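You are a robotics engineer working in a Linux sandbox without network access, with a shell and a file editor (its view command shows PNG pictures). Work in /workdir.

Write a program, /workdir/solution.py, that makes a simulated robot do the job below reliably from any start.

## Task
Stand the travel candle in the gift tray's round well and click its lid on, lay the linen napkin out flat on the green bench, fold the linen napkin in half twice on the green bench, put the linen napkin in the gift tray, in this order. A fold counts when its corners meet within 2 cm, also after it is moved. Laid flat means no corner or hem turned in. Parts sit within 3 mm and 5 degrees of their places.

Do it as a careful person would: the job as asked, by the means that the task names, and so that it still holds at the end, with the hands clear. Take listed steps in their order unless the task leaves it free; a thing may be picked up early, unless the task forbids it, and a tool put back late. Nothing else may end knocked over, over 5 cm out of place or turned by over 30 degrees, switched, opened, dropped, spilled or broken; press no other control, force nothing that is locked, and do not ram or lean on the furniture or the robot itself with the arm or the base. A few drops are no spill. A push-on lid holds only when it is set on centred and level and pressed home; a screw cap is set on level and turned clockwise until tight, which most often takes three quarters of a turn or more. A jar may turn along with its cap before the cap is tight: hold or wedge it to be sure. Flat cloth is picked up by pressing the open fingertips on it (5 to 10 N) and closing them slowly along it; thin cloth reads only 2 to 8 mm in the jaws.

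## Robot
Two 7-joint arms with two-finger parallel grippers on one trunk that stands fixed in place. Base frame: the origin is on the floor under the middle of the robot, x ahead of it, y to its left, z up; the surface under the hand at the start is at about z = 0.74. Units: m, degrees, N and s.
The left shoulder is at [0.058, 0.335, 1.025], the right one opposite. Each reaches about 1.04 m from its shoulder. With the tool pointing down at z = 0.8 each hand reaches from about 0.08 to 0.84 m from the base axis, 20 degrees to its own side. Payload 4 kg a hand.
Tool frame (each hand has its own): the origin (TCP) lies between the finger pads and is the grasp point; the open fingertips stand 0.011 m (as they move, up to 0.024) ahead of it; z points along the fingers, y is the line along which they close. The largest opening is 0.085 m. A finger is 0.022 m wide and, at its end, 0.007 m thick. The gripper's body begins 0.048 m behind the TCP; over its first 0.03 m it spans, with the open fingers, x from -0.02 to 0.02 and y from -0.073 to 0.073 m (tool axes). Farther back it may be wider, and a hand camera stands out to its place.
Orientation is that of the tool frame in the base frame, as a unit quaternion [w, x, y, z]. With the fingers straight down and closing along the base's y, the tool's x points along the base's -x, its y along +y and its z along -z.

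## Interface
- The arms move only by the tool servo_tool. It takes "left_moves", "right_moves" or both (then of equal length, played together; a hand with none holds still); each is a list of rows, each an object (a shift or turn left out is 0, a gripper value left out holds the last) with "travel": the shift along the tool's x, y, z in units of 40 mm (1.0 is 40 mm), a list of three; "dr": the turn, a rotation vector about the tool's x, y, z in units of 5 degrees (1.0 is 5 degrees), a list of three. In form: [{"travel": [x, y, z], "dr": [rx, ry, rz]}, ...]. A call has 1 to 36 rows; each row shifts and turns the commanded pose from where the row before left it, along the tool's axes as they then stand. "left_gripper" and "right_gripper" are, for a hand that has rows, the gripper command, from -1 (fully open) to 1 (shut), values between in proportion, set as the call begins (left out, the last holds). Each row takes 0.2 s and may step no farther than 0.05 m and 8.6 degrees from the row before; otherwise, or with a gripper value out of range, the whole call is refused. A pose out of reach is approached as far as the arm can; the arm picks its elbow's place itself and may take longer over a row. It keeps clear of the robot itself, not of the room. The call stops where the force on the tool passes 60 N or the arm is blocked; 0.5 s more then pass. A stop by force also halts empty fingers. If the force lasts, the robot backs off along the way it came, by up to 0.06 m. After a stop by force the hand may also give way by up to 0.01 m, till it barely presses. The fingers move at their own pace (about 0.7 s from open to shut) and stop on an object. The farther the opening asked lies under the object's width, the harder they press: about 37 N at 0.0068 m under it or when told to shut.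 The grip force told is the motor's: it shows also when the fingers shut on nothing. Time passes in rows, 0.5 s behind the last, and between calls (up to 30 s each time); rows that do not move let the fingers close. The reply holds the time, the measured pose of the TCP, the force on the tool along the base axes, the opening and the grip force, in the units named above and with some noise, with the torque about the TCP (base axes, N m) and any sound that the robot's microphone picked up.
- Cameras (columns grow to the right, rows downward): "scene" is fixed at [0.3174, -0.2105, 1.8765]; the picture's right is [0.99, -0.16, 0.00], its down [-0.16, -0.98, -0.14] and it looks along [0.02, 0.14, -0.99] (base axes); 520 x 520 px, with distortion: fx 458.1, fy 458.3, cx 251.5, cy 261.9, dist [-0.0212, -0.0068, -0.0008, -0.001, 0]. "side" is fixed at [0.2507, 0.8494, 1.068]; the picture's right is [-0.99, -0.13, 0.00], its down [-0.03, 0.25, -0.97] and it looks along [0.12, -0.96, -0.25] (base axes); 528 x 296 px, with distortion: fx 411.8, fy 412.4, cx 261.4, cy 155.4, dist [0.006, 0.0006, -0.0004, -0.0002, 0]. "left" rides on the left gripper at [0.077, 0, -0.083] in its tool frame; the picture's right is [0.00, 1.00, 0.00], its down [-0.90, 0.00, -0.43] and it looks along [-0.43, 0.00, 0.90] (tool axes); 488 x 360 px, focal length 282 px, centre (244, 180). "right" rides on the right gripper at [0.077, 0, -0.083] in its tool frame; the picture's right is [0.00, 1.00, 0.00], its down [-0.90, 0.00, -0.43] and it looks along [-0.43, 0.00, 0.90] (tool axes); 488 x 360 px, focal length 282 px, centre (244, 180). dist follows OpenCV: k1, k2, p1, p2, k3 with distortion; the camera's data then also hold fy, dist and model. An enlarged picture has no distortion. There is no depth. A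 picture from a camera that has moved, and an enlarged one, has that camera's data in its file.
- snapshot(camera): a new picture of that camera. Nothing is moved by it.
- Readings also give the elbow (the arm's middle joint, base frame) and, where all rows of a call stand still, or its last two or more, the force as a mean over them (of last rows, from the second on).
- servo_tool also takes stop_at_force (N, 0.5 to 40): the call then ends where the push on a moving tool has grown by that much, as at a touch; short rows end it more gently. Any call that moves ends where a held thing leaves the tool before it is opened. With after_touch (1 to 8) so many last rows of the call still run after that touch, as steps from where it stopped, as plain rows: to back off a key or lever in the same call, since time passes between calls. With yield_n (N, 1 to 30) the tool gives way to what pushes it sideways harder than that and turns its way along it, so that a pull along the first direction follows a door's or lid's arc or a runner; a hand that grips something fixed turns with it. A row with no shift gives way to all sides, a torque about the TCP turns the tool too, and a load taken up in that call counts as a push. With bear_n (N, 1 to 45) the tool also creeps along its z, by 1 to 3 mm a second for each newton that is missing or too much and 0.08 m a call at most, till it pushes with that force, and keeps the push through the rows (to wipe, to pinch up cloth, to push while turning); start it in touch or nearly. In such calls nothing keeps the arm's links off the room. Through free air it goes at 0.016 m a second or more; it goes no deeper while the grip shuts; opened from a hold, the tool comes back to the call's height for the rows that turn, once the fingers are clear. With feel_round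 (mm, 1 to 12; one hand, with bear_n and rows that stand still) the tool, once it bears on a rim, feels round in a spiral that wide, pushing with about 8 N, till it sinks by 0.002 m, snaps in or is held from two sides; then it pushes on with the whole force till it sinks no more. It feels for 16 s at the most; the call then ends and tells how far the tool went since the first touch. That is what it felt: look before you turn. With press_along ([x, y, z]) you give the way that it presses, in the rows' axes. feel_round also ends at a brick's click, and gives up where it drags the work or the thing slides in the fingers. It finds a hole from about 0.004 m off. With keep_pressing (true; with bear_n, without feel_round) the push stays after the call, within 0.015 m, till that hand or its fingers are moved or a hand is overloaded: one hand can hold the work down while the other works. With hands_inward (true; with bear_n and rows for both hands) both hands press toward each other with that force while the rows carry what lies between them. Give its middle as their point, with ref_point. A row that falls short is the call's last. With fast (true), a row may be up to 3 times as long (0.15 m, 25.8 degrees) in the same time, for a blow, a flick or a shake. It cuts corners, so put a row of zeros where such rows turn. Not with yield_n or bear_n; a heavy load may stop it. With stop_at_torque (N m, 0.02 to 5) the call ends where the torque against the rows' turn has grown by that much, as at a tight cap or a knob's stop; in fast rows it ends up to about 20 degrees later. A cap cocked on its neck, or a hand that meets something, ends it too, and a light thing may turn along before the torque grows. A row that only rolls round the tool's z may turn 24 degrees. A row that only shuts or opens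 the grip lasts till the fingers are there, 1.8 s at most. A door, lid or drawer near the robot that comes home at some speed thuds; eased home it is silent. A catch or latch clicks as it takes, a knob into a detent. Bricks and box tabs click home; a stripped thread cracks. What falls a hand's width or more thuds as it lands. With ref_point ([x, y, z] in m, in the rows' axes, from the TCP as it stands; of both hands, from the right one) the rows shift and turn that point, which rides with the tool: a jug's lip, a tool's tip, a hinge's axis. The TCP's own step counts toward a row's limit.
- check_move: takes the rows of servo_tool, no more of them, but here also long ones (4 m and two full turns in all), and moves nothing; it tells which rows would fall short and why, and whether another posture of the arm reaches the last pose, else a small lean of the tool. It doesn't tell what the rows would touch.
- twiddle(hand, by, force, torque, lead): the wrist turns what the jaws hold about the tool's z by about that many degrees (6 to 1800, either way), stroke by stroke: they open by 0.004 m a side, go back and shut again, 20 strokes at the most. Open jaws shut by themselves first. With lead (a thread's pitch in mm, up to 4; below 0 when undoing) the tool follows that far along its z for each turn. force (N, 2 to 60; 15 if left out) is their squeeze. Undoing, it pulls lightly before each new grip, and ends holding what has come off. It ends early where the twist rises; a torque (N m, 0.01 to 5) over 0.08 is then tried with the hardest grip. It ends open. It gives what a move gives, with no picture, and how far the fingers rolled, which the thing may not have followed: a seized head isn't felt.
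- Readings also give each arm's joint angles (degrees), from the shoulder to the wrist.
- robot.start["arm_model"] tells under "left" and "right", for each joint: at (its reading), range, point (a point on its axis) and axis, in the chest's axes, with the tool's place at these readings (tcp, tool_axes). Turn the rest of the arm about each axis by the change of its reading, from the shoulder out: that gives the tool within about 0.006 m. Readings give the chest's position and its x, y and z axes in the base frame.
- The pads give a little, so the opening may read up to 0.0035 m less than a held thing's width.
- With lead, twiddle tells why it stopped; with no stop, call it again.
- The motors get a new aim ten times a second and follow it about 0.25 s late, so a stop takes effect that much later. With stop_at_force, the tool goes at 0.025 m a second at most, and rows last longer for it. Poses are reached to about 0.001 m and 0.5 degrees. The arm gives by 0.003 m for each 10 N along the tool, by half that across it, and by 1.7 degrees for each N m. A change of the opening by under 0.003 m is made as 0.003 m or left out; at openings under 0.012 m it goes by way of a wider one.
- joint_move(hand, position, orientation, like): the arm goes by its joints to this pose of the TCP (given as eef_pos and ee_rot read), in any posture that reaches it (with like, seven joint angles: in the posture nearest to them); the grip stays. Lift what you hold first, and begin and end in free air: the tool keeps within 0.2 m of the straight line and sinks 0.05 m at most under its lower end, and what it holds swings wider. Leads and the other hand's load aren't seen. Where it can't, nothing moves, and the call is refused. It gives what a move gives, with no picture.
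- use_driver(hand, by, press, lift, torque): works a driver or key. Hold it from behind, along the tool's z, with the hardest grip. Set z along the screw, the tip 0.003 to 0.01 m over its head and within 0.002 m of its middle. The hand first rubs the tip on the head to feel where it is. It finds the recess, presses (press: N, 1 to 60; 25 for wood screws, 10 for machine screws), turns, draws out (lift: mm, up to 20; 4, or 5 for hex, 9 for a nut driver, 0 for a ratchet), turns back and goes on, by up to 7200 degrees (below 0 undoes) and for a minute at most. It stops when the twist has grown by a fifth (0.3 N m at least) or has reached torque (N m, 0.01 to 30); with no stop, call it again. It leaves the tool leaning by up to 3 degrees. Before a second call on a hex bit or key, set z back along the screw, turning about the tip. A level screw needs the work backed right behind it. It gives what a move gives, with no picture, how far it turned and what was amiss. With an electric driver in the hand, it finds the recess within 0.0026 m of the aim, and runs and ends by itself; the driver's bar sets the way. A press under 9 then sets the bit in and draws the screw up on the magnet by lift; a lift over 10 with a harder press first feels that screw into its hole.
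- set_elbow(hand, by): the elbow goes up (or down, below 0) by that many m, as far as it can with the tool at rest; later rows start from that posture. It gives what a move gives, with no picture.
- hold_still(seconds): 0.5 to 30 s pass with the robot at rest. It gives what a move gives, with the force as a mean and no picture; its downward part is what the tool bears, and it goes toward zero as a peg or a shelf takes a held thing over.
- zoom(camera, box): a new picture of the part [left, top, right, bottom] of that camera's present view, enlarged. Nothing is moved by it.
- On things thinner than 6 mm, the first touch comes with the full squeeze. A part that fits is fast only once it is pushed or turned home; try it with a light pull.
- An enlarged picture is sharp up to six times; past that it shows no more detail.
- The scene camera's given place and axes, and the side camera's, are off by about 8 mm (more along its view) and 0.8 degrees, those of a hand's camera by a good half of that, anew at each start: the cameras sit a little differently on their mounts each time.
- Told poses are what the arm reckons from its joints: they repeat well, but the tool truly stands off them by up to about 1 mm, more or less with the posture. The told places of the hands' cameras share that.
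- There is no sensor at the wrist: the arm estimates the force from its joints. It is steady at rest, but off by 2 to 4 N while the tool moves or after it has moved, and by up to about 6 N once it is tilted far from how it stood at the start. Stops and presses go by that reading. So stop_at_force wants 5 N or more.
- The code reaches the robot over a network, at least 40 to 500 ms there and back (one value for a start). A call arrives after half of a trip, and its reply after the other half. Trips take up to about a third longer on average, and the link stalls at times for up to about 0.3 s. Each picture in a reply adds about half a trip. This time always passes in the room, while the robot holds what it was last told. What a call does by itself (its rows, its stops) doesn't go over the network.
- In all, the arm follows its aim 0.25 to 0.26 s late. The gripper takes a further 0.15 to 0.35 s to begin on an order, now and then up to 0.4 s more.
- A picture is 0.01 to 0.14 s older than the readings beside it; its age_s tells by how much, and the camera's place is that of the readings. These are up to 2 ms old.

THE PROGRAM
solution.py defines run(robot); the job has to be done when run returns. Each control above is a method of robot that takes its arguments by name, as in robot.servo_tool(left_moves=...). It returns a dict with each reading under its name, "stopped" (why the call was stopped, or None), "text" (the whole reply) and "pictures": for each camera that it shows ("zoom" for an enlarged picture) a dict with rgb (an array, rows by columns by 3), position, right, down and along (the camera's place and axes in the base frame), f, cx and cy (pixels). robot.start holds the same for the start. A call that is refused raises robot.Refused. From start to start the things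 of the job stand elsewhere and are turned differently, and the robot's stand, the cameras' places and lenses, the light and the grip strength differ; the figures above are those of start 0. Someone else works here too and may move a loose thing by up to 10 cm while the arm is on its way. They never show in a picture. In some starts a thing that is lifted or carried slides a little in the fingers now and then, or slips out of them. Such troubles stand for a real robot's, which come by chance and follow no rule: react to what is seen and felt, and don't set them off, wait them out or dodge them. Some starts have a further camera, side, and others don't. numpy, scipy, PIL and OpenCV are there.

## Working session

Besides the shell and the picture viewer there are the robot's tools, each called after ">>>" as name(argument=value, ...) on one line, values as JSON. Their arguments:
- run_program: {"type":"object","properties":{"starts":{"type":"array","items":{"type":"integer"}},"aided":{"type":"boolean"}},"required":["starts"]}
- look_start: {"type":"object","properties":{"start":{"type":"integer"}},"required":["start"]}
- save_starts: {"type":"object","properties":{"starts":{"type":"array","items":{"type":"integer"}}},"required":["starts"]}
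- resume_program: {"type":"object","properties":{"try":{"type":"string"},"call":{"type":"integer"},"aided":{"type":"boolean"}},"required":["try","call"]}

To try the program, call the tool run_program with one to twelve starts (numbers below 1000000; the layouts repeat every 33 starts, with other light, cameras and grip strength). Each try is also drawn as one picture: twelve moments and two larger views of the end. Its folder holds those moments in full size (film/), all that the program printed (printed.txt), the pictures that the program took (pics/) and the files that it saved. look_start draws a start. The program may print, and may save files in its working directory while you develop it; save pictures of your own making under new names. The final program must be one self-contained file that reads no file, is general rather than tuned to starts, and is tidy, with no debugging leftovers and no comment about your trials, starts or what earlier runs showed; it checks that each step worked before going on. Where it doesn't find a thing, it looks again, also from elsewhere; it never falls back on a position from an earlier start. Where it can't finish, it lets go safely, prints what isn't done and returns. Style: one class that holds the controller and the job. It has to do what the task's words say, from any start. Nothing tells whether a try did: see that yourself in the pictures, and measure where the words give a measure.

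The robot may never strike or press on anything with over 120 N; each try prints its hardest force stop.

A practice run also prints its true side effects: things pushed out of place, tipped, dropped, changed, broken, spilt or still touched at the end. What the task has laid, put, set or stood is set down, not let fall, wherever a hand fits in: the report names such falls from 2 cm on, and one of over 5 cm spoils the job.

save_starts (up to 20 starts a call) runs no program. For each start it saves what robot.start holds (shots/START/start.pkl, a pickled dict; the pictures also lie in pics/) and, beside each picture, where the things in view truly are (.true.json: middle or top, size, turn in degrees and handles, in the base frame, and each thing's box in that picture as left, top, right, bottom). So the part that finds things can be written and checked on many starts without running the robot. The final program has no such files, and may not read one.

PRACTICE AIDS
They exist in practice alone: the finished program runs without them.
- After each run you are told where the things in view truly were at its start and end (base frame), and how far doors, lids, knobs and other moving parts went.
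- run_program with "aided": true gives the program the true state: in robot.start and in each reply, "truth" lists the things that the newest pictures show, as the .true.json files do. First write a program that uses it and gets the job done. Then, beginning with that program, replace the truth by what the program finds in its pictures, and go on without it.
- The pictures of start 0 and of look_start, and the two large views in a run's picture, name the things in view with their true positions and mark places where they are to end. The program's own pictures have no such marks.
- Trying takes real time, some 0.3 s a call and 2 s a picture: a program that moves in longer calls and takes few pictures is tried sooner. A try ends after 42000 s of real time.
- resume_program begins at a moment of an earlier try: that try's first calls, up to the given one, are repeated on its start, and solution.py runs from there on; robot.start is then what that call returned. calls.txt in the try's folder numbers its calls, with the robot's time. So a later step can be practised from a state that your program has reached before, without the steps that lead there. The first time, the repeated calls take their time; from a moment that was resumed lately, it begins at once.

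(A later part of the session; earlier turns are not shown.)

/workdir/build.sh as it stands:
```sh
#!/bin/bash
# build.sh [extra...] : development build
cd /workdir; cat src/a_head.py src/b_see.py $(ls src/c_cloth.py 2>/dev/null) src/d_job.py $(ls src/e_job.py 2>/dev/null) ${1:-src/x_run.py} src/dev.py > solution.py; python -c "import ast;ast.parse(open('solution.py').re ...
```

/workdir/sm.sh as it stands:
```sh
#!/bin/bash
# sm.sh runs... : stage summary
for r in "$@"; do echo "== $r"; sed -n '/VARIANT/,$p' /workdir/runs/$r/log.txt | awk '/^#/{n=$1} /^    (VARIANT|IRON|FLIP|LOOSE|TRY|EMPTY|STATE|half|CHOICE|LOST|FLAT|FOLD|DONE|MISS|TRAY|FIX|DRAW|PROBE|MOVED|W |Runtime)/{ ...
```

```bash
cd /workdir; python - <<'E'
import re,glob
def show(run,pat,which,maxn=8,back=0):
    L=open(f'runs/022_start{run}/log.txt').read().split('\n')
    idx=[i for i,l in enumerate(L) if l.startswith('    TRY')]
    for i in idx:
        j=next((k for k in range(i,len(L)) if 'RESULT' in L[k]),None)
        if j is None or pat not in L[j]: continue
        for l in L[i-back:i+maxn]+L[j-2:j-1]+[L[j]]:
            if 'snapshot' in l or 'bear_n' in l or 'G: 1.0' in l: continue
            l=re.sub(r"'like': \[.*?\]",'',l); l=re.sub(r" real \d+",'',l); l=l.replace('servo_tool ','').replace('_moves','').replace('_gripper','G').replace("'",'')
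            print(l[:330])
show(61,' k0 ',None,5); show(34,' k0 ',None,5)
E
```

```text
    TRY 0.05 0.054 8 0.012
#243 joint_move {hand: left, position: [0.632, 0.021, 0.89], orientation: [0.013, 0.998, 0.0, -0.063], } t=546.8 | l [0.6317, 0.02, 0.8907] F[-0.4, -0.4, -0.1] w0.0848 g0.1
#244 joint_move {hand: right, position: [0.498, 0.02, 0.89], orientation: [-0.0, 0.989, 0.0, 0.146], } t=550.4 | r [0.4983, 0.0201, 0.8902] F[0.1, 0.4, -0.7] w0.0853 g0.0
#245 {left: 2, right: 2, leftG: -0.082, rightG: -0.082} t=552.1 | l [0.6315, 0.0208, 0.8081] F[-0.5, 0.5, 2.8] w0.0459 g0.1 | r [0.4988, 0.02, 0.8077] F[-1.5, 2.5, -0.2] w0.0464 g0.1
#246 {left: 2} t=553.3 | l [0.6322, 0.0202, 0.7747] F[-0.1, -0.6, 2.0] w0.0459 g0.2
#260 {left: 4, right: 4} t=580.1 | l [0.6296, 0.0195, 0.8186] F[-5.9, 0.3, 1.1] w0.0032 g21.2 | r [0.5022, 0.0209, 0.813] F[4.3, 1.2, -0.2] w0.0127 g17.7
    RESULT 0.05/0.054/8/0.012 k0 W 3.2 12.7 | before 169 169 166 165 | after 139 138 131 124 | gaps  5  1  5  8
    TRY 0.035 0.046 18 0.012
#774 joint_move {hand: left, position: [0.632, 0.018, 0.89], orientation: [0.013, 0.998, -0.0, -0.063], } t=1885.2 | l [0.6319, 0.0175, 0.8897] F[-0.4, -0.8, 2.1] w0.0853 g0.1
#775 joint_move {hand: right, position: [0.497, 0.018, 0.89], orientation: [0.0, 0.989, 0.0, 0.146], } t=1888.9 | r [0.4968, 0.0181, 0.8898] F[-1.6, 1.1, -0.5] w0.0853 g0.1
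#776 {left: 2, right: 2, leftG: -0.082, rightG: -0.082} t=1890.6 | l [0.6316, 0.0187, 0.8085] F[-0.6, -0.4, 1.8] w0.0464 g0.1 | r [0.4968, 0.0182, 0.8094] F[-0.7, 1.8, 0.0] w0.0459 g0.2
#777 {left: 2} t=1891.8 | l [0.6317, 0.0177, 0.7752] F[-1.0, -0.5, 1.2] w0.0464 g0.1
#791 {left: 4, right: 4} t=1922.5 | l [0.6318, 0.0186, 0.8177] F[-1.1, -0.8, -0.3] w0.0019 g19.6 | r [0.5025, 0.0185, 0.8036] F[0.5, 0.9, -0.5] w0.0024 g5.1
    RESULT 0.035/0.046/18/0.012 k0 W 1.9 2.4 | before 166 168 168 165 | after 128 145 146 138 | gaps  2  3 23  8
    TRY 0.035 0.046 18 0.012
#1263 joint_move {hand: left, position: [0.632, 0.019, 0.89], orientation: [0.012, 0.998, -0.009, -0.063], } t=3053.3 | l [0.6323, 0.019, 0.8902] F[-2.4, -0.9, 0.8] w0.0853 g0.1
#1264 {left: 14, right: 14, leftG: -0.082, rightG: -0.082} t=3058.0 | l [0.6325, 0.0192, 0.8101] F[0.2, -1.6, 1.6] w0.0464 g0.1 | r [0.4983, 0.0224, 0.8091] F[-1.9, 0.4, 1.7] w0.0464 g0.0
#1265 {left: 2} t=3059.9 | l [0.6313, 0.0195, 0.7726] F[0.1, -0.9, 1.0] w0.0464 g0.1
#1266 {left: 1} t=3061.0 | l [0.6312, 0.02, 0.7685] F[0.9, -0.8, 2.2] w0.0464 g0.0
#1279 {left: 4, right: 4} t=3091.1 | l [0.6321, 0.0192, 0.8188] F[-1.8, -1.3, 0.6] w0.0019 g15.1 | r [0.5029, 0.0218, 0.8064] F[-1.4, 0.0, 0.9] w0.0032 g22.1
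    RESULT 0.035/0.046/18/0.012 k0 W 1.9 3.2 | before 166 169 169 166 | after 131 136 131 112 | gaps  3  5  5 19
    TRY 0.035 0.046 18 0.012
#1579 joint_move {hand: left, position: [0.634, 0.02, 0.89], orientation: [0.008, 0.998, -0.003, -0.062], } t=3736.9 | l [0.6342, 0.0198, 0.89] F[0.4, -1.8, 0.5] w0.0853 g0.0
#1580 {left: 14, right: 14, leftG: -0.082, rightG: -0.082} t=3742.0 | l [0.634, 0.0195, 0.8083] F[0.6, -2.2, -1.2] w0.0464 g0.0 | r [0.5006, 0.0217, 0.8087] F[-0.9, 3.1, 1.7] w0.0464 g0.1
#1581 {left: 2} t=3743.1 | l [0.6339, 0.0206, 0.7746] F[0.4, -1.7, 0.8] w0.0464 g0.1
#1582 {left: 2} t=3744.3 | l [0.6341, 0.0195, 0.7682] F[-0.5, -2.5, -0.1] w0.0464 g0.1
#1593 {left: 4, right: 4} t=3766.6 | l [0.6326, 0.0201, 0.8177] F[-0.6, -1.6, 0.4] w0.0035 g15.3 | r [0.5044, 0.0203, 0.8061] F[-1.3, 0.1, 3.5] w0.0035 g5.4
    RESULT 0.035/0.046/18/0.012 k0 W 3.5 3.5 | before 164 168 170 168 | after 124 135 133 118 | gaps  4  5 12 16
    TRY 0.035 0.046 18 0.012
#1917 joint_move {hand: left, position: [0.634, 0.02, 0.89], orientation: [0.008, 0.998, -0.003, -0.062], } t=4526.2 | l [0.6344, 0.0192, 0.8906] F[0.4, -2.5, 0.3] w0.0848 g0.0
#1918 {left: 14, right: 14, leftG: -0.082, rightG: -0.082} t=4530.2 | l [0.6338, 0.0196, 0.8078] F[-1.3, -1.4, 0.1] w0.0459 g0.2 | r [0.4991, 0.0206, 0.8093] F[-3.1, 0.5, 2.0] w0.0464 g0.0
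#1919 {left: 2} t=4531.5 | l [0.6344, 0.0195, 0.7751] F[-0.5, -1.7, 0.0] w0.0459 g0.1
#1920 {left: 2} t=4532.6 | l [0.6344, 0.0199, 0.7684] F[-0.2, -1.6, 0.1] w0.0459 g0.0
#1933 {left: 4, right: 4} t=4563.8 | l [0.6343, 0.02, 0.8183] F[-1.2, -2.0, 0.9] w0.0032 g15.6 | r [0.5037, 0.0204, 0.8071] F[-2.0, -0.2, 0.6] w0.0035 g7.4
    RESULT 0.035/0.046/18/0.012 k0 W 3.2 3.5 | before 169 166 166 168 | after 138 136 133 133 | gaps  6 10  6  9
    TRY 0.035 0.046 8 0.012
#2185 joint_move {hand: left, position: [0.633, 0.02, 0.89], orientation: [0.013, 0.998, 0.008, -0.063], } t=5187.9 | l [0.6334, 0.0201, 0.8893] F[-1.0, -1.3, -0.6] w0.0848 g0.1
#2186 joint_move {hand: right, position: [0.498, 0.018, 0.89], orientation: [-0.001, 0.989, 0.008, 0.146], } t=5191.6 | r [0.4978, 0.0181, 0.8895] F[-3.0, 0.5, 3.8] w0.0848 g0.0
#2187 {left: 2, right: 2, leftG: -0.082, rightG: -0.082} t=5192.8 | l [0.6327, 0.02, 0.808] F[-0.4, -1.8, 1.3] w0.0459 g0.1 | r [0.4973, 0.0185, 0.8094] F[-2.5, 0.5, -0.9] w0.0459 g0.1
#2188 {left: 2} t=5193.9 | l [0.6342, 0.0202, 0.7753] F[-1.3, -0.9, 0.7] w0.0459 g0.0
#2202 {left: 4, right: 4} t=5226.4 | l [0.6326, 0.0197, 0.8177] F[-3.1, -1.4, -1.1] w0.0027 g21.4 | r [0.5004, 0.0184, 0.8146] F[-0.4, -0.8, 0.4] w0.0024 g14.4
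    RESULT 0.035/0.046/8/0.012 k0 W 2.7 2.4 | before 169 170 165 164 | after 134 135 128 109 | gaps  3 12  3 25
    TRY 0.065 0.038 8 0.016
#346 joint_move {hand: left, position: [0.637, 0.022, 0.89], orientation: [0.014, 0.998, 0.013, -0.054], } t=786.1 | l [0.6371, 0.022, 0.8899] F[-0.5, 2.0, -0.2] w0.0853 g0.1
#347 joint_move {hand: right, position: [0.507, 0.019, 0.89], orientation: [-0.002, 0.989, 0.013, 0.146], } t=790.3 | r [0.5075, 0.0184, 0.8899] F[-2.0, 0.8, -1.2] w0.0848 g0.1
#348 {left: 2, right: 2, leftG: -0.082, rightG: -0.082} t=791.9 | l [0.6377, 0.0215, 0.8086] F[-0.2, 1.7, 1.5] w0.0464 g0.0 | r [0.5061, 0.0183, 0.8103] F[-1.2, 2.3, -1.2] w0.0459 g0.1
#349 {left: 2} t=793.1 | l [0.6368, 0.022, 0.774] F[0.2, 0.5, 1.1] w0.0464 g0.1
#365 {left: 4, right: 4} t=830.9 | l [0.6345, 0.0205, 0.8182] F[-7.8, 1.4, 2.1] w0.0041 g11.4 | r [0.5138, 0.0176, 0.8117] F[4.8, 2.6, -3.4] w0.0024 g28.4
    RESULT 0.065/0.038/8/0.016 k0 W 4.1 2.4 | before 169 166 168 164 | after 122 130 135 117 | gaps  4  4 14 18
    TRY 0.035 0.046 8 0.012
#732 joint_move {hand: left, position: [0.632, 0.019, 0.89], orientation: [0.012, 0.998, -0.003, -0.063], } t=1660.2 | l [0.6317, 0.0192, 0.8897] F[-0.2, 0.5, 1.2] w0.0848 g0.0
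#733 joint_move {hand: right, position: [0.498, 0.02, 0.89], orientation: [0.0, 0.989, -0.003, 0.146], } t=1663.7 | r [0.4978, 0.0199, 0.8902] F[-1.3, 0.9, -4.0] w0.0853 g0.1
#734 {left: 2, right: 2, leftG: -0.082, rightG: -0.082} t=1665.2 | l [0.6317, 0.019, 0.8085] F[0.1, 1.1, 1.4] w0.0459 g0.0 | r [0.4971, 0.0196, 0.8089] F[-1.0, -0.1, -1.5] w0.0459 g0.1
#735 {left: 2} t=1666.3 | l [0.6318, 0.0191, 0.7737] F[-0.6, 0.9, 1.5] w0.0459 g0.1
#749 {left: 4, right: 4} t=1695.2 | l [0.6315, 0.0191, 0.8184] F[-2.8, 1.8, 1.0] w0.0008 g28.5 | r [0.5014, 0.0201, 0.8095] F[0.8, 0.3, -3.2] w0.0024 g13.6
    RESULT 0.035/0.046/8/0.012 k0 W 0.8 2.4 | before 170 166 171 164 | after 140 136 135 115 | gaps  5 14  6 24
    TRY 0.035 0.046 18 0.012
#1077 joint_move {hand: left, position: [0.633, 0.02, 0.89], orientation: [0.013, 0.998, 0.005, -0.063], } t=2504.4 | l [0.6335, 0.0201, 0.8898] F[-1.3, -0.5, 1.3] w0.0853 g0.1
#1078 joint_move {hand: right, position: [0.496, 0.019, 0.89], orientation: [-0.001, 0.989, 0.005, 0.146], } t=2508.9 | r [0.4962, 0.0186, 0.8893] F[-2.9, 1.6, -3.6] w0.0853 g0.0
#1079 {left: 2, right: 2, leftG: -0.082, rightG: -0.082} t=2511.2 | l [0.6325, 0.0202, 0.8084] F[-0.7, 0.8, 0.8] w0.0459 g0.1 | r [0.4971, 0.0193, 0.8102] F[-3.4, 2.1, -2.6] w0.0464 g0.0
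#1080 {left: 2} t=2512.3 | l [0.633, 0.0203, 0.7748] F[-0.5, 0.7, 0.6] w0.0459 g0.1
#1092 {left: 4, right: 4} t=2530.6 | l [0.6325, 0.0196, 0.8182] F[-2.8, 0.5, 0.6] w0.0024 g28.8 | r [0.5031, 0.0189, 0.8021] F[3.0, 0.3, -2.0] w0.0024 g28.9
    RESULT 0.035/0.046/18/0.012 k0 W 2.4 2.4 | before 169 168 167 160 | after 141 143 139 115 | gaps  7 11  6 26
    TRY 0.035 0.046 18 0.012
#1971 joint_move {hand: left, position: [0.633, 0.02, 0.89], orientation: [0.012, 0.998, -0.003, -0.063], } t=4374.8 | l [0.6329, 0.0203, 0.8891] F[0.3, 1.9, 1.3] w0.0853 g0.2
#1972 joint_move {hand: right, position: [0.496, 0.021, 0.89], orientation: [0.0, 0.989, -0.003, 0.146], } t=4378.3 | r [0.496, 0.0215, 0.8903] F[-3.8, -0.9, -3.8] w0.0853 g0.0
#1973 {left: 2, right: 2, leftG: -0.082, rightG: -0.082} t=4379.5 | l [0.6332, 0.0203, 0.8091] F[-0.1, 2.6, 0.4] w0.0464 g0.1 | r [0.4961, 0.021, 0.8093] F[-1.0, 0.2, -3.6] w0.0464 g0.1
#1974 {left: 2} t=4380.6 | l [0.6326, 0.0204, 0.7741] F[1.2, 2.2, -0.4] w0.0464 g0.1
#1988 {left: 4, right: 4} t=4411.2 | l [0.6322, 0.0201, 0.8177] F[-4.1, 3.0, 0.4] w0.0024 g28.5 | r [0.5027, 0.021, 0.8021] F[1.2, 0.5, -1.4] w0.0027 g12.3
    RESULT 0.035/0.046/18/0.012 k0 W 2.4 2.7 | before 162 171 165 170 | after 120 142 139 141 | gaps  9  6 23  6
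    TRY 0.0 0.046 12 0.012
#2218 joint_move {hand: left, position: [0.63, 0.02, 0.89], orientation: [0.012, 0.998, -0.005, -0.063], } t=4936.3 | l [0.6302, 0.02, 0.8906] F[-0.8, 1.1, 0.1] w0.0853 g0.0 || stops so far: 1, the hardest at 108 N
#2219 {left: 14, right: 14, leftG: -0.082, rightG: -0.082} t=4940.1 | l [0.6297, 0.0199, 0.8092] F[-1.1, 2.4, 0.7] w0.0464 g0.0 | r [0.4973, 0.0215, 0.8085] F[-2.4, 1.1, -3.5] w0.0464 g0.0 || stops so far: 1, the hardest at 108 N
#2220 {left: 2} t=4941.2 | l [0.6297, 0.0196, 0.7733] F[-1.9, 1.5, 1.8] w0.0464 g0.0 || stops so far: 1, the hardest at 108 N
#2221 {left: 1} t=4942.0 | l [0.6309, 0.02, 0.7696] F[-1.9, 1.3, 1.1] w0.0464 g0.1 || stops so far: 1, the hardest at 108 N
#2234 {left: 4, right: 4} t=4966.9 | l [0.6292, 0.0212, 0.8151] F[-2.8, 2.2, 0.8] w0.0019 g28.7 | r [0.5002, 0.021, 0.807] F[-0.9, 0.4, -4.7] w0.0035 g28.7 || stops so far: 1, the hardest at 108 N
    RESULT 0.0/0.046/12/0.012 k0 W 1.9 3.5 | before 172 167 169 160 | after 138 133 131 100 | gaps  5 10  6 32
    TRY 0.035 0.046 18 0.012
#2651 joint_move {hand: left, position: [0.631, 0.021, 0.89], orientation: [0.013, 0.998, 0.007, -0.063], } t=6059.4 | l [0.6317, 0.0212, 0.8899] F[-0.4, 2.5, 1.1] w0.0853 g0.0 || stops so far: 1, the hardest at 108 N
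#2652 joint_move {hand: right, position: [0.497, 0.019, 0.89], orientation: [-0.001, 0.989, 0.007, 0.146], } t=6063.0 | r [0.4972, 0.0195, 0.8901] F[-3.2, 1.0, -3.6] w0.0853 g0.0 || stops so far: 1, the hardest at 108 N
#2653 {left: 2, right: 2, leftG: -0.082, rightG: -0.082} t=6064.5 | l [0.6308, 0.021, 0.8082] F[0.5, 1.9, 2.4] w0.0459 g0.1 | r [0.4962, 0.0192, 0.8086] F[-2.1, -0.8, -4.5] w0.0464 g0.0 || stops so far: 1, the hardest at 108 N
#2654 {left: 2} t=6065.7 | l [0.6307, 0.0212, 0.7749] F[-1.3, 2.0, 1.2] w0.0459 g0.0 || stops so far: 1, the hardest at 108 N
#2668 {left: 4, right: 4} t=6099.7 | l [0.6318, 0.0214, 0.8179] F[-2.2, 1.0, 0.3] w0.0035 g12.5 | r [0.5023, 0.02, 0.802] F[-0.9, 0.8, -2.9] w0.0027 g28.7 || stops so far: 1, the hardest at 108 N
    RESULT 0.035/0.046/18/0.012 k0 W 3.5 2.7 | before 160 166 166 170 | after 133 139 133 129 | gaps  7  5  7  7
    TRY 0.065 0.038 8 0.016
#2994 joint_move {hand: left, position: [0.632, 0.02, 0.89], orientation: [0.013, 0.998, 0.002, -0.063], } t=6849.6 | l [0.6318, 0.0193, 0.8897] F[-1.8, 0.4, 2.6] w0.0853 g0.2 || stops so far: 1, the hardest at 108 N
#2995 joint_move {hand: right, position: [0.5, 0.019, 0.89], orientation: [-0.0, 0.989, 0.002, 0.146], } t=6853.9 | r [0.5002, 0.019, 0.8903] F[-2.1, 0.9, -3.3] w0.0853 g0.0 || stops so far: 1, the hardest at 108 N
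#2996 {left: 2, right: 2, leftG: -0.082, rightG: -0.082} t=6855.4 | l [0.6314, 0.0192, 0.8087] F[-0.4, 0.8, 2.4] w0.0464 g0.1 | r [0.4986, 0.019, 0.8097] F[-1.9, 0.3, -3.4] w0.0459 g0.1 || stops so far: 1, the hardest at 108 N
#2997 {left: 2} t=6856.6 | l [0.6322, 0.0202, 0.7743] F[-1.0, 0.2, 1.2] w0.0464 g0.0 || stops so far: 1, the hardest at 108 N
#3011 {left: 4, right: 4} t=6887.9 | l [0.6294, 0.0197, 0.8182] F[-4.2, 2.1, 2.6] w0.0027 g29.2 | r [0.5052, 0.0189, 0.8106] F[0.8, 0.0, -4.3] w0.0024 g28.5 || stops so far: 1, the hardest at 108 N
    RESULT 0.065/0.038/8/0.016 k0 W 2.7 2.4 | before 158 171 166 169 | after 118 136 136 121 | gaps 13  4 19 22
```

```bash
cd /workdir; grep -n -i "refus" runs/022_start61/calls.txt | head -5; sed -n 1,5p runs/022_start61/calls.txt | cut -c1-300; python - <<'E'
import re,glob
# how often the joint_move of the right hand is missing at a trial's start
for f in sorted(glob.glob('runs/022*/log.txt')):
    L=open(f).read().split('\n'); out=[]
    for i,l in enumerate(L):
        if l.startswith('    TRY'):
            j=next((k for k in range(i,len(L)) if 'RESULT' in L[k]),None)
            if j is None: continue
            s=''.join('L' if "joint_move {'hand': 'left'" in x else 'R' if "joint_move {'hand': 'right'" in x else '' for x in L[i:i+4])
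            k=L[j].split()[2]
            bad='!' if any('out of reach' in x or 'blocked' in x for x in L[i:j]) else ''
            out.append((k=='k0')*'*'+s+bad)
    print(f[14:16],' '.join(out))
E
```

```text
1 2.3 s joint_move
2 4.0 s joint_move
3 4.3 s snapshot
4 4.7 s snapshot
5 14.8 s joint_move
33 *LR LR LR LR LR *L LR *LR L LR *L LR LR *LR LR L L LR LR *LR LR *LR *LR LR LR
34 *LR LR L *LR LR *LR L L L L LR! LR LR! LR LR LR L! LR LR! LR LR LR LR LR LR LR! LR LR LR *LR L *L L L L *LR L L L! L! R L! *LR L L L L
35 
36 *L LR LR *L LR LR L LR LR LR LR LR L L LR *LR LR *LR LR LR LR *LR LR *LR LR LR L *LR LR *LR LR LR LR LR LR *LR L *LR LR
40 *L *LR *LR *LR L *LR L *LR LR *LR LR *LR LR LR L *LR LR LR LR L LR *LR LR LR LR LR LR! LR LR LR LR *LR L! *LR LR LR LR LR LR LR LR LR LR LR *LR *LR
43 *LR LR *LR LR LR LR L LR *LR LR LR LR LR LR LR LR LR LR *LR LR *L L *LR LR LR L *LR LR *L L L LR L LR *LR LR LR LR *LR LR
45 *LR *LR L LR L *LR LR LR L *LR LR L LR LR L *LR LR LR LR *LR LR *LR LR LR LR *LR LR L LR LR LR *LR L *LR LR L LR
47 *LR LR LR LR LR *L L L L! *LR LR LR LR *LR LR *LR L L L *LR LR LR *LR L LR LR *LR
52 *LR LR LR *LR LR *LR LR *LR LR *L LR *LR LR *LR LR LR LR LR L *LR LR LR LR *LR LR *LR L LR LR *LR L *LR L LR LR LR LR *LR L LR LR
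58 *LR LR LR *LR LR *LR LR *LR LR *L LR LR LR LR LR *L L *LR LR LR LR *LR LR *LR LR LR LR *L LR *LR L LR LR *LR L *LR LR LR LR
59 *LR LR LR LR *LR LR LR LR LR LR LR L *LR LR LR L *LR LR LR L LR LR *LR L LR LR LR LR LR LR *LR L LR LR LR L LR LR L LR *LR LR LR LR LR LR *LR L LR L LR L *LR LR L LR
61 *LR L L *LR LR LR L LR L *L L LR L LR LR! *L L L LR LR L *L L L L *LR L LR LR LR LR LR L LR L LR LR LR LR LR LR LR LR LR LR LR LR LR LR
```

```bash
cd /workdir; grep -n -B14 -A3 "hardest at 1[02]8" runs/022_start61/log.txt | head -30 | sed -e "s/'like': \[[^]]*\]//; s/real [0-9]* //; s/servo_tool //; s/_moves//g" | cut -c1-300; echo; ls runs/021_start67 runs/021_start94 | head -20; grep -h VARIANT runs/021_start{67,94}/log.txt
```

```text
2994-#2489 {'left': 5, 'right': 5} t=5847.3 | l [0.6373, 0.0308, 0.8236] F[6.0, -2.1, -3.4] w0.0032 g21.8 | r [0.5391, 0.0145, 0.8029] F[-9.8, 0.7, 6.5] w0.0464 g0.0
2995-#2490 {'right': 1, 'right_gripper': 0.106} t=5848.8 | r [0.5391, 0.0136, 0.8075] F[-12.0, -2.2, 0.8] w0.0383 g0.0
2996-#2491 {'right': 2} t=5849.9 | r [0.5401, 0.0147, 0.7837] F[-16.5, -3.6, 9.7] w0.0383 g0.1
2997-#2492 {'right': 3} t=5851.3 | r [0.545, 0.0111, 0.7662] F[-2.8, 0.7, 6.5] w0.0389 g0.7
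2998-#2493 {'right': 6, 'bear_n': 8} t=5853.3 | r [0.545, 0.0111, 0.7662] F[-2.6, 0.7, 8.1] w0.0383 g0.6
2999-#2494 {'right': 2, 'bear_n': 8, 'right_gripper': 0.882} t=5855.8 | r [0.5442, 0.0109, 0.7673] F[-0.9, 1.2, 6.6] w0.0057 g4.2
3000-#2495 {'right': 1, 'right_gripper': 1.0} t=5861.6 | r [0.5442, 0.0109, 0.7673] F[-0.9, 1.1, 6.6] w0.0057 g3.4
3001-#2496 {'right': 1, 'right_gripper': 0.795} t=5863.5 | r [0.5444, 0.0112, 0.7676] F[-3.3, -1.0, 3.1] w0.0084 g0.2
3002-#2497 {'right': 1, 'right_gripper': 1.0} t=5864.9 | r [0.5447, 0.011, 0.7681] F[-3.9, -2.5, 3.9] w0.0032 g13.2
3003-    W 3.2/13
3004-#2498 {'left': 4, 'right': 4} t=5866.4 | l [0.6596, 0.0247, 0.832] F[-13.7, -5.0, 19.6] w0.0027 g21.5 | r [0.544, 0.0054, 0.8005] F[10.1, 1.2, -18.5] w0.0027 g21.9
3005-#2499 snapshot {'camera': 'right'} nap [[0.566, -0.12, 0.741], [0.521, 0.144, 0.741], [0.519, 0.143, 0.743], [0.556, -0.101, 0.753]] open 0.37 top 0.823
3006-    RESULT 0.065/0.038/8/0.016 k9 W 2.7 2.7 | before 169 170 164 158 | after 140 141 127 107 | gaps  7 13  3 25
3007-#2500 {'left': 3, 'right': 3} t=5868.2 | l [0.6609, 0.024, 0.7926] F[-12.2, -1.5, 48.6] w0.0027 g21.2 | r [0.5401, 0.0032, 0.7669] F[10.6, 2.1, -17.4] w0.0027 g21.9
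3008:#2501 {'left': 1, 'right': 1, 'left_gripper': 0.059, 'right_gripper': 0.059} t=5869.5 | l [0.665, 0.0369, 0.7662] F[0.4, -3.1, -0.1] w0.0392 g1.7 | r [0.5444, 0.0106, 0.7907] F[-2.8, 0.7, 3.3] w0.04 g0.0 || stops so far: 1, the hardest at 128 N / stopped in row 1 (left hand): the force on the t
3009:#2502 {'left': 1, 'right': 1} t=5871.0 | l [0.6643, 0.0359, 0.8122] F[0.0, -2.2, 0.0] w0.0216 g0.0 | r [0.5448, 0.0099, 0.8118] F[-3.7, 1.0, 2.0] w0.04 g0.0 || stops so far: 1, the hardest at 128 N
3010:#2503 {'left': 4, 'right': 4} t=5873.4 | l [0.5904, 0.1209, 0.8074] F[-0.6, -1.7, 0.9] w0.0216 g0.2 | r [0.6179, -0.0771, 0.8088] F[-4.9, 0.2, 3.2] w0.04 g0.1 || stops so far: 1, the hardest at 128 N
3011:#2504 {'left': 4, 'right': 4} t=5875.7 | l [0.5892, 0.121, 0.7695] F[-0.5, -2.1, 1.4] w0.0216 g0.0 | r [0.6178, -0.0768, 0.7695] F[-2.8, -1.7, 3.2] w0.0397 g0.0 || stops so far: 1, the hardest at 128 N
3012:#2505 {'left': 4, 'right': 4, 'bear_n': 15} t=5877.3 | l [0.5901, 0.1207, 0.7658] F[-4.0, -1.5, 13.9] w0.0219 g0.4 | r [0.6186, -0.0749, 0.7636] F[-5.1, 0.6, 12.3] w0.0408 g1.6 || stops so far: 1, the hardest at 128 N
3013:#2506 {'left': 5, 'right': 5, 'bear_n': 15} t=5879.1 | l [0.587, 0.1569, 0.7654] F[2.1, -6.5, 13.2] w0.0232 g1.2 | r [0.625, -0.112, 0.7636] F[-1.3, 3.5, 13.6] w0.0413 g3.1 || stops so far: 1, the hardest at 128 N
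3014:#2507 {'left': 3, 'right': 3} t=5880.4 | l [0.585, 0.1595, 0.8799] F[0.9, -3.3, -1.0] w0.0216 g0.1 | r [0.6234, -0.1146, 0.8806] F[-1.6, -2.1, 0.7] w0.04 g0.0 || stops so far: 1, the hardest at 128 N
3015:#2508 {'left': 1} t=5881.6 | l [0.585, 0.1595, 0.8911] F[0.6, -2.1, 0.8] w0.0216 g0.2 || stops so far: 1, the hardest at 128 N
3016:#2509 joint_move {'hand': 'left', 'position': [0.607, 0.153, 1.06], 'orientation': [0.0, 0.737, 0.676, 0.0], } t=5886.9 | l [0.6075, 0.1527, 1.0608] F[-0.7, -3.0, -1.7] w0.0216 g0.0 || stops so far: 1, the hardest at 128 N
3017:#2510 joint_move {'hand': 'right', 'position': [0.607, -0.107, 1.06], 'orientation': [0.0, 0.737, -0.676, 0.0], } t=5892.1 | r [0.6077, -0.1069, 1.0609] F[-2.8, -2.2, 2.0] w0.04 g0.1 || stops so far: 1, the hardest at 128 N
3018:#2511 {'left': 1, 'right': 1, 'left_gripper': -1.0, 'right_gripper': -1.0} t=5893.7 | l [0.6076, 0.1527, 1.0597] F[0.1, -3.0, -1.3] w0.0853 g0.0 | r [0.6072, -0.108, 1.0598] F[-2.6, -1.1, 1.8] w0.0853 g0.0 || stops so far: 1, the hardest at 128 N
3019-#2512 snapshot {'camera': 'left'} nap [[0.561, -0.144, 0.741], [0.501, 0.185, 0.741], [0.5, 0.184, 0.743], [0.561, -0.138, 0.753]] open 0.49 top 0.76
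3020-#2513 snapshot {'camera': 'right'} nap [[0.561, -0.144, 0.741], [0.501, 0.185, 0.741], [0.5, 0.184, 0.743], [0.561, -0.138, 0.753]] open 0.49 top 0.76
3021-    SEE
3022-    STATE [177, 336] h17 a0.054 0.49 top20 [13, 2]
3023-    TRY 0.0 0.046 12 0.012

runs/021_start67:
calls.pkl
calls.txt
film.png
log.txt
printed.txt
solution.py

runs/021_start94:
calls.pkl
calls.txt
film.png
log.txt
printed.txt
solution.py
    VARIANT 0.458 tray [0.6467, -0.3304] [-0.9996, 0.027]
    VARIANT 0.458 tray [0.6489, -0.3308] [-0.9998, 0.022]
```

```bash
cd /workdir; ./build.sh src/x_log.py; python h2.py 0.458 -0.335 1 1 2>&1 | awk '/FOLD2/{c++} c==1' | head -40 | cut -c1-260; diff old/e_job_021.py src/e_job.py | head -120
```

```text
    FOLD2
{'left': 2, 'right': 2, 'leftG': -0.08, 'rightG': -0.08} [  0.645   0.023   0.808 182.99   -7.823  -0.409] [   0.509    0.016    0.809 -177.01    16.81     0.878] gap 0.020
{'left': 2} [  0.645   0.023   0.774 182.99   -7.823  -0.409] gap 0.014
{'left': 1} [  0.645   0.023   0.768 182.99   -7.823  -0.409] gap 0.013
{'left': 6, 'bear_n': 8} [  0.645   0.023   0.768 182.99   -7.823  -0.409] gap 0.013
{'left': 2, 'bear_n': 8, 'leftG': 0.88} [  0.645   0.023   0.768 182.99   -7.823  -0.409] gap 0.013
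{'left': 1, 'leftG': 1.0} [  0.645   0.023   0.768 182.99   -7.823  -0.409] gap 0.013
    W 4.0/20
{'left': 4, 'right': 4} [  0.629   0.023   0.818 182.99   -7.823  -0.409] [   0.509    0.016    0.799 -177.01    16.81     0.878] gap 0.022
{'right': 1, 'rightG': -0.08} [   0.509    0.016    0.809 -177.01    16.81     0.878] gap 0.021
{'right': 2} [   0.509    0.016    0.775 -177.01    16.81     0.878] gap 0.027
{'right': 1} [   0.509    0.016    0.769 -177.01    16.81     0.878] gap 0.029
{'right': 6, 'bear_n': 8} [   0.509    0.016    0.769 -177.01    16.81     0.878] gap 0.029
{'right': 2, 'bear_n': 8, 'rightG': 0.88} [   0.509    0.016    0.769 -177.01    16.81     0.878] gap 0.029
{'right': 1, 'rightG': 1.0} [   0.509    0.016    0.769 -177.01    16.81     0.878] gap 0.029
    W 4.0/20
{'left': 4, 'right': 4} [  0.645   0.023   0.818 182.99   -7.823  -0.409] [   0.509    0.016    0.819 -177.01    16.81     0.878] gap 0.018
{'left': 6, 'right': 6} [  0.604   0.024   0.946 182.99  -10.25   -1.624] [   0.473    0.017    0.946 -177.01    11.984    0.626] gap 0.009
{'left': 13, 'right': 13} [  0.384   0.085   0.951 269.999  -0.    -10.   ] [  0.384  -0.045   0.951 -90.001   0.     10.   ] gap 0.022
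{'left': 20, 'right': 20} [  0.654   0.085   0.77  269.999  -0.    -10.   ] [  0.654  -0.045   0.77  -90.001   0.     10.   ] gap 0.022
{'left': 5, 'right': 5, 'leftG': 0.18, 'rightG': 0.18} [  0.686   0.085   0.77  269.999  -0.    -10.   ] [  0.686  -0.045   0.77  -90.001   0.     10.   ] gap 0.022
{'left': 3, 'right': 3} [  0.686   0.085   0.89  269.999  -0.    -10.   ] [  0.686  -0.045   0.89  -90.001   0.     10.   ] gap 0.022
    SEE
    STATE [170, 170] h2 a0.028 None None []
{'right': 1, 'rightG': -1.0} [   0.652   -0.335    1.    -180.      10.       0.   ] gap 0.592
{'right': 2, 'rightG': 0.08} [  0.655   0.028   0.808 -86.987  -3.6     1.813] gap 0.343
{'right': 2} [  0.655   0.028   0.78  -86.987  -3.6     1.813] gap 0.354
{'right': 2} [  0.655   0.028   0.77  -86.987  -3.6     1.813] gap 0.359
{'right': 7, 'bear_n': 8} [  0.655   0.028   0.77  -86.987  -3.6     1.813] gap 0.359
{'right': 2, 'bear_n': 8, 'rightG': 0.27} [  0.651   0.028   0.77  -86.987  -3.6     1.813] gap 0.356
{'right': 2, 'bear_n': 8, 'rightG': 0.44} [  0.648   0.028   0.77  -86.987  -3.6     1.813] gap 0.354
{'right': 2, 'bear_n': 8, 'rightG': 0.6} [  0.644   0.027   0.77  -86.987  -3.6     1.813] gap 0.353
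{'right': 2, 'bear_n': 8, 'rightG': 0.88} [  0.64    0.027   0.77  -86.987  -3.6     1.813] gap 0.350
{'right': 1, 'rightG': 1.0} [  0.64    0.027   0.77  -86.987  -3.6     1.813] gap 0.350
    W 4.0/20
    W scoop True
{'right': 19} [   0.682   -0.214    0.82  -180.       0.      -0.   ] gap 0.563
{'right': 13} [   0.682   -0.394    0.778 -180.       0.      -0.   ] gap 0.664
{'right': 5, 'bear_n': 5} [   0.682   -0.394    0.778 -180.       0.      -0.   ] gap 0.664
{'right': 2, 'bear_n': 5, 'rightG': 0.67} [   0.682   -0.398    0.778 -180.       0.      -0.   ] gap 0.667
295,299c295,296
<     def fold(self, grips, hems, force):
<         """Pinches up the middle line, lifts it till both halves hang free, and lays them down to end at x = hems."""
<         self.laid = 0
<         if not self.pinch(grips, PINCH, force):
<             return
---
>     def fold(self, hems):
>         """Lifts the pinched middle line till both halves hang free, and lays them down to end at x = hems."""
307c304
<             self.napkin = np.array([hems + NAPKIN_SIDE / 4, y])
---
>             self.napkin, self.laid = np.array([hems + NAPKIN_SIDE / 4, y]), 0
312c309
<         """Takes the middles of the left and the right hem."""
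---
>         """Takes the middles of the left and the right hem, and folds."""
316,317c313,347
<         self.fold({hand: pinching(hand, end - SIDE[hand] * 0.012 * toward(across), self.yaw_for(hand, across), PINCH)
<                    for hand, end in zip(HANDS, ends)}, max(self.front + 0.045, 0.39), 8)
---
>         if self.pinch({hand: pinching(hand, end - SIDE[hand] * 0.012 * toward(across), self.yaw_for(hand, across), PINCH)
>                        for hand, end in zip(HANDS, ends)}):
>             self.fold(max(self.front + 0.03, 0.39))
> 
>     def take_layers(self, crease, hem, rise=0.05, opening=PINCH, force=8, inset=0.012):
>         """Pinches the crease and lifts it, which raises a ridge in both layers, and pinches that at the hems.
> 
>         Tells whether the hand there has both layers.
>         """
>         out, span = unit(crease - hem), length(crease - hem) - 0.013
>         slack = span - math.sqrt(span ** 2 - rise * (rise + PINCH))
>         grips = kept_apart(lambda splay: {
>             'left': pinching('left', crease - 0.013 * out, heading(out) + 180, PINCH, -splay * out),
>             'right': pinching('right', hem + inset * out, heading(out) - 180, opening, splay * out)},
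>             np.interp(self.front, [0.4, 0.46], [12, 17]))
>         self.try_go({hand: shifted(p, z=0.04) for hand, p in grips.items()}, PINCH)
>         if not self.pinch({'left': grips['left']}):
>             return False
>         self.move({'left': shifted(grips['left'], -slack * out, rise), 'right': shifted(grips['right'], z=0.03)}, 0.015)
>         if not self.pinch({'right': grips['right']}, opening, force):
>             return False
>         self.move({'left': shifted(grips['left'], z=0.05), 'right': shifted(self.at('right'), z=0.05)}, 0.015)
>         return self.width('right') > 0.0025
> 
>     def smooth(self, middle, along):
>         """Sets the once folded napkin down again and draws its halves apart."""
>         self.move({h: shifted(self.at(h), z=min(0.012 - self.tips(h)[2], 0) * self.has_cloth(h)) for h in HANDS}, 0.02)
>         self.hold(HANDS, width=0.04)
>         self.move({h: shifted(self.at(h), z=max(0.05 - self.tips(h)[2], 0)) for h in HANDS})
>         poses = {h: touching(h, middle + SIDE[h] * 0.1 * along, self.at(h)[3], 0.004) for h in HANDS}
>         self.move({h: [shifted(self.at(h), SIDE[h] * 0.1 * along), shifted(p, z=0.04)] for h, p in poses.items()})
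>         self.move(poses, 0.012)
>         self.hold(HANDS, 4, bear_n=15)
>         self.move({h: shifted(self.at(h), SIDE[h] * 0.04 * along) for h in HANDS}, 0.008, bear_n=15)
>         self.move({hand: lifted(hand, self.at(hand)) for hand in HANDS})
319,320c349,350
<     def fold_again(self, outline, force):
<         """Takes the middles of the crease and of the hems; there the hand stands upright, to get both layers alike."""
---
>     def middle_line(self, outline):
>         """The middles of the crease and of the hems of the once folded napkin."""
325,329c355,362
<         crease = hem + out * min(length(crease - hem), NAPKIN_SIDE / 2 + 0.002)
<         self.fold(kept_apart(lambda splay: {
<             'left': pinching('left', crease - 0.013 * out, heading(out) + 180, PINCH, -splay * out),
<             'right': pinching('right', hem + 0.0135 * out, heading(out) - 180, PINCH, 3 * out)}, 18),
<             self.front + 0.05, force)
---
>         return hem + out * min(length(crease - hem), NAPKIN_SIDE / 2 + 0.002), hem
> 
>     def fold_again(self, outline):
>         crease, hem = self.middle_line(outline)
>         if self.take_layers(crease, hem):
>             self.fold(self.front + 0.05)
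>         else:
>             self.smooth((crease + hem) / 2, turned(unit(crease - hem), 90))
427c460
<             for force in (20, 12):
---
>             for _ in range(4):
429c462
<                     self.fold_again(napkin['outline'], force)
---
>                     self.fold_again(napkin['outline'])
```

```bash
cd /workdir; for r in 021_start94 021_start67 017_start34 019_start1; do echo == $r; awk '/FOLD2/{c++; n=0} c>=1 && c<=2 && n<17 {print; n++}' runs/$r/log.txt | sed -e "s/'like': \[[^]]*\]//; s/real [0-9]* //; s/servo_tool //; s/_moves//g; s/_gripper/G/g; s/'//g" | grep -v "bear_n\|snapshot\|G: 1.0" | cut -c1-250; done
```

```text
== 021_start94
    FOLD2 20
#288 joint_move {hand: left, position: [0.643, 0.021, 0.89], orientation: [0.013, 0.999, 0.01, -0.047], } t=714.6 | l [0.643, 0.0205, 0.8896] F[-0.6, 1.9, 0.3] w0.0848 g0.1
#289 {left: 13, right: 13, leftG: -0.082, rightG: -0.082} t=719.6 | l [0.6425, 0.0292, 0.8009] F[-4.1, 14.6, -9.2] w0.0459 g0.0 | r [0.523, 0.0094, 0.8113] F[4.1, -12.5, 8.3] w0.0459 g0.1
#290 {left: 1, right: 1, leftG: -0.082, rightG: -0.082} t=720.8 | l [0.6427, 0.029, 0.8013] F[-3.4, 14.3, -8.9] w0.0459 g0.1 | r [0.5228, 0.0093, 0.8114] F[3.9, -12.5, 8.1] w0.0459 g0.1
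#291 {left: 2, right: 2} t=722.6 | l [0.649, 0.0276, 0.8913] F[-0.2, 18.0, -7.4] w0.0459 g0.0 | r [0.521, 0.0123, 0.8894] F[-0.4, -15.8, 6.1] w0.0459 g0.0
    EMPTY
#292 joint_move {hand: left, position: [0.581, 0.149, 1.06], orientation: [0.0, 0.737, 0.676, 0.0], } t=727.4 | l [0.5814, 0.1492, 1.0601] F[-0.6, 0.8, 0.1] w0.0459 g0.0
#293 joint_move {hand: right, position: [0.581, -0.111, 1.06], orientation: [0.0, 0.737, -0.676, 0.0], } t=731.4 | r [0.5815, -0.1104, 1.0597] F[0.7, 0.9, 0.2] w0.0459 g0.0
#294 {left: 1, right: 1, leftG: -1.0, rightG: -1.0} t=733.1 | l [0.5814, 0.1492, 1.0601] F[-0.1, 1.8, 0.8] w0.0851 g0.1 | r [0.5806, -0.1109, 1.0606] F[-0.1, 1.5, -0.6] w0.0848 g0.1
    SEE
    STATE [174, 341] h9 a0.055 0.51 top10 [3, 4]
    FOLD2 12
#297 joint_move {hand: left, position: [0.644, 0.02, 0.89], orientation: [0.009, 0.999, 0.009, -0.046], } t=740.1 | l [0.6432, 0.0202, 0.8899] F[1.6, 2.2, -0.7] w0.0851 g0.0
#298 {left: 13, right: 13, leftG: -0.082, rightG: -0.082} t=745.5 | l [0.644, 0.0289, 0.8013] F[-5.0, 15.8, -8.8] w0.0459 g0.1 | r [0.522, 0.0098, 0.8125] F[4.5, -13.7, 7.1] w0.0459 g0.0
#299 {left: 1, right: 1, leftG: -0.082, rightG: -0.082} t=746.7 | l [0.6439, 0.0289, 0.8012] F[-5.1, 16.0, -8.7] w0.0459 g0.0 | r [0.5219, 0.0097, 0.8124] F[4.4, -13.9, 7.7] w0.0459 g0.0
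#300 {left: 2, right: 2} t=748.8 | l [0.6493, 0.0281, 0.8904] F[0.4, 18.1, -9.5] w0.0459 g0.1 | r [0.5212, 0.0125, 0.8892] F[0.1, -14.9, 6.8] w0.0459 g0.0
    EMPTY
#301 joint_move {hand: left, position: [0.582, 0.149, 1.06], orientation: [0.0, 0.737, 0.676, 0.0], } t=753.5 | l [0.5819, 0.1487, 1.0601] F[0.0, 0.0, -0.9] w0.0459 g0.2
#302 joint_move {hand: right, position: [0.582, -0.111, 1.06], orientation: [0.0, 0.737, -0.676, 0.0], } t=757.7 | r [0.5816, -0.1114, 1.0602] F[-1.8, 1.4, -0.8] w0.0459 g0.1
#303 {left: 1, right: 1, leftG: -1.0, rightG: -1.0} t=759.4 | l [0.5819, 0.1489, 1.06] F[0.0, 1.0, -1.0] w0.0851 g0.0 | r [0.5817, -0.1113, 1.06] F[-0.2, 0.2, -0.5] w0.0848 g0.0
    SEE
    STATE [173, 341] h10 a0.055 0.51 top10 [3, 4]
    CHOICE 0 0 (1,F,91)
#306 joint_move {hand: left, position: [0.631, 0.175, 0.89], orientation: [0.0, 0.714, -0.7, 0.0], } t=771.0 | l [0.6309, 0.1748, 0.8899] F[1.1, 1.3, -1.9] w0.0848 g0.1
#307 {left: 8, right: 8, leftG: -0.082, rightG: -0.082} t=773.8 | l [0.6303, 0.1752, 0.8067] F[0.1, 1.9, -1.4] w0.0459 g0.0 | r [0.638, -0.1395, 0.8062] F[0.7, 0.5, -0.3] w0.0459 g0.1
#308 {left: 2, right: 2} t=775.2 | l [0.6315, 0.1742, 0.7734] F[0.4, 0.0, 0.2] w0.0459 g0.0 | r [0.6383, -0.1411, 0.7734] F[-0.7, -0.4, -0.3] w0.0459 g0.0
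== 021_start67
    FOLD2 20
#392 joint_move {hand: left, position: [0.647, 0.021, 0.89], orientation: [0.013, 0.999, 0.013, -0.038], } t=936.8 | l [0.6464, 0.0212, 0.8901] F[-0.6, 2.0, 0.0] w0.0851 g0.0
#393 {left: 13, right: 13, leftG: -0.082, rightG: -0.082} t=941.5 | l [0.6472, 0.0303, 0.8017] F[-4.2, 14.7, -6.5] w0.0464 g0.0 | r [0.5244, 0.0093, 0.8125] F[5.6, -12.9, 8.4] w0.0461 g0.0
#394 {left: 1, right: 1, leftG: -0.082, rightG: -0.082} t=942.6 | l [0.648, 0.0298, 0.8036] F[-2.1, 13.1, -5.9] w0.0464 g0.0 | r [0.5218, 0.0103, 0.8106] F[3.0, -10.4, 6.8] w0.0461 g0.0
#395 {left: 2, right: 2} t=944.3 | l [0.6518, 0.0281, 0.8888] F[-0.7, 14.4, -6.8] w0.0464 g0.0 | r [0.5238, 0.0124, 0.8918] F[-0.3, -13.9, 6.2] w0.0461 g0.1
    EMPTY
#396 joint_move {hand: left, position: [0.584, 0.15, 1.06], orientation: [0.0, 0.737, 0.676, 0.0], } t=949.0 | l [0.5835, 0.1496, 1.0606] F[1.0, 0.7, 0.6] w0.0464 g0.0
#397 joint_move {hand: right, position: [0.584, -0.11, 1.06], orientation: [0.0, 0.737, -0.676, 0.0], } t=953.0 | r [0.5839, -0.1104, 1.0599] F[0.1, 1.2, 1.1] w0.0461 g0.0
#398 {left: 1, right: 1, leftG: -1.0, rightG: -1.0} t=954.5 | l [0.5842, 0.15, 1.0604] F[0.5, 0.6, 1.3] w0.0851 g0.0 | r [0.5838, -0.1103, 1.0601] F[0.5, 1.7, 1.7] w0.0851 g0.1
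    SEE
    STATE [171, 339] h8 a0.056 0.52 top7 [7, 7]
    FOLD2 12
#401 joint_move {hand: left, position: [0.645, 0.022, 0.89], orientation: [0.009, 0.999, 0.013, -0.046], } t=961.0 | l [0.6451, 0.0216, 0.8899] F[-1.6, 1.2, 0.0] w0.0851 g0.0
#402 {left: 13, right: 13, leftG: -0.082, rightG: -0.082} t=966.0 | l [0.6453, 0.0313, 0.8015] F[-6.4, 16.9, -7.0] w0.0464 g0.1 | r [0.5255, 0.01, 0.8128] F[5.7, -15.9, 6.9] w0.0461 g0.1
#403 {left: 1, right: 1, leftG: -0.082, rightG: -0.082} t=967.1 | l [0.6453, 0.0308, 0.801] F[-5.9, 15.3, -7.3] w0.0464 g0.0 | r [0.525, 0.0098, 0.8118] F[5.0, -15.1, 6.3] w0.0461 g0.1
#404 {left: 2, right: 2} t=968.8 | l [0.6486, 0.0301, 0.889] F[-4.9, 18.1, -8.7] w0.0464 g0.0 | r [0.5264, 0.011, 0.8925] F[2.0, -16.9, 10.6] w0.0461 g0.0
    EMPTY
#405 joint_move {hand: left, position: [0.584, 0.15, 1.06], orientation: [0.0, 0.737, 0.676, 0.0], } t=973.4 | l [0.5837, 0.1502, 1.0603] F[0.3, -0.2, 2.1] w0.0464 g0.0
#406 joint_move {hand: right, position: [0.584, -0.11, 1.06], orientation: [0.0, 0.737, -0.676, 0.0], } t=977.4 | r [0.5843, -0.1097, 1.0605] F[-1.4, -0.6, 2.4] w0.0461 g0.0
#407 {left: 1, right: 1, leftG: -1.0, rightG: -1.0} t=979.0 | l [0.5841, 0.1502, 1.0598] F[-0.4, 0.3, 2.5] w0.0851 g0.1 | r [0.5836, -0.1093, 1.0599] F[-0.8, -1.0, 2.5] w0.0851 g0.0
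    SEE
    STATE [172, 339] h8 a0.056 0.52 top7 [7, 7]
    CHOICE 0 0 (1,F,91)
#410 joint_move {hand: left, position: [0.631, 0.18, 0.89], orientation: [0.0, 0.715, -0.699, 0.0], } t=990.1 | l [0.6313, 0.1795, 0.89] F[-1.7, 0.0, 0.7] w0.0851 g0.3
#411 {left: 8, right: 8, leftG: -0.082, rightG: -0.082} t=992.6 | l [0.632, 0.1791, 0.807] F[-0.8, -1.4, 2.1] w0.0464 g0.0 | r [0.6386, -0.1385, 0.8066] F[-0.1, 1.4, 2.0] w0.0461 g0.1
#412 {left: 2, right: 2} t=994.0 | l [0.6304, 0.1797, 0.7733] F[-1.0, -1.1, 0.5] w0.0464 g0.0 | r [0.6389, -0.1401, 0.7735] F[-2.2, -0.2, 1.7] w0.0461 g0.1
== 017_start34
== 019_start1
```

```bash
cd /workdir; cat sm2.sh; ./sm2.sh 021 | cut -c1-900
```

```text
#!/bin/bash
for r in "$@"; do ./sm.sh $r | sed -e 's/ a0\.[0-9]*//; s/IRON [a-z]* /I/g; s/W [0-9./ ]* W /W /; s/half /H/g; s/LOOSE [0-9] FOLDS/L&/; s/LLOOSE/L/; s/ FOLDS / F/' | cut -c1-${C:-135}; done
== 021
sed: can't read /workdir/runs/021/log.txt: No such file or directory
```

```bash
cd /workdir; python - <<'E'
import re,glob,numpy as np
# duration of each spreading in 020-022
for run in ('020','021','022'):
    first=[];later=[]
    for f in sorted(glob.glob(f'runs/{run}*/log.txt')):
        t=0;t0=None;n=0;k=0;out=[]
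        for l in open(f):
            m=re.search(r' t=([\d.]+)',l)
            if m: t=float(m[1])
            if l.startswith('    VARIANT') : t0=t; out.append('c%.0f'%t)
            if l.startswith('    CHOICE') or l.startswith('    DRAW'):
                if t0 is None: t0=t
                n+=1
            if l.startswith('    FLAT'):
                if t0 is not None:
                    out.append('%.0f'%(t-t0)); (later if k else first).append(t-t0)
                t0=None;n=0;k+=1
        if t0 is not None: out.append('>%.0f'%(t-t0))
        print(f[5:16],' '.join(out))
    print(run,'first',np.percentile(first,[10,50,90,100]).round(),'later',np.percentile(later,[10,50,90,100]).round(),len(later))
E
```

```text
020_start66 c204 371 >600
020_start69 c151 >1144
020_start71 c193 388 >616
020_start72 c149 322 >604
020_start74 c154 >1117
020_start75 c169 448 >528
020_start76 c235 435 >219
020_start77 c157 329 >113
020_start79 c184 304 >539
020_start82 c193 238 >724
020_start87 c187 359 >582
020_start93 c156 246 >638Traceback (most recent call last):
  File "<stdin>", line 20, in <module>
    return _quantile_unchecked(
        a, q, axis, out, overwrite_input, method, keepdims, weights)
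    return _ureduce(a,
                    func=_quantile_ureduce_func,
    ...<5 lines>...
                    overwrite_input=overwrite_input,
                    method=method)
    r = func(a, **kwargs)
    result = _quantile(arr,
                       quantiles=q,
    ...<2 lines>...
                       out=out,
                       weights=wgt)
    slices_having_nans = np.isnan(arr[-1, ...])
                                  ~~~^^^^^^^^^
IndexError: index -1 is out of bounds for axis 0 with size 0
```

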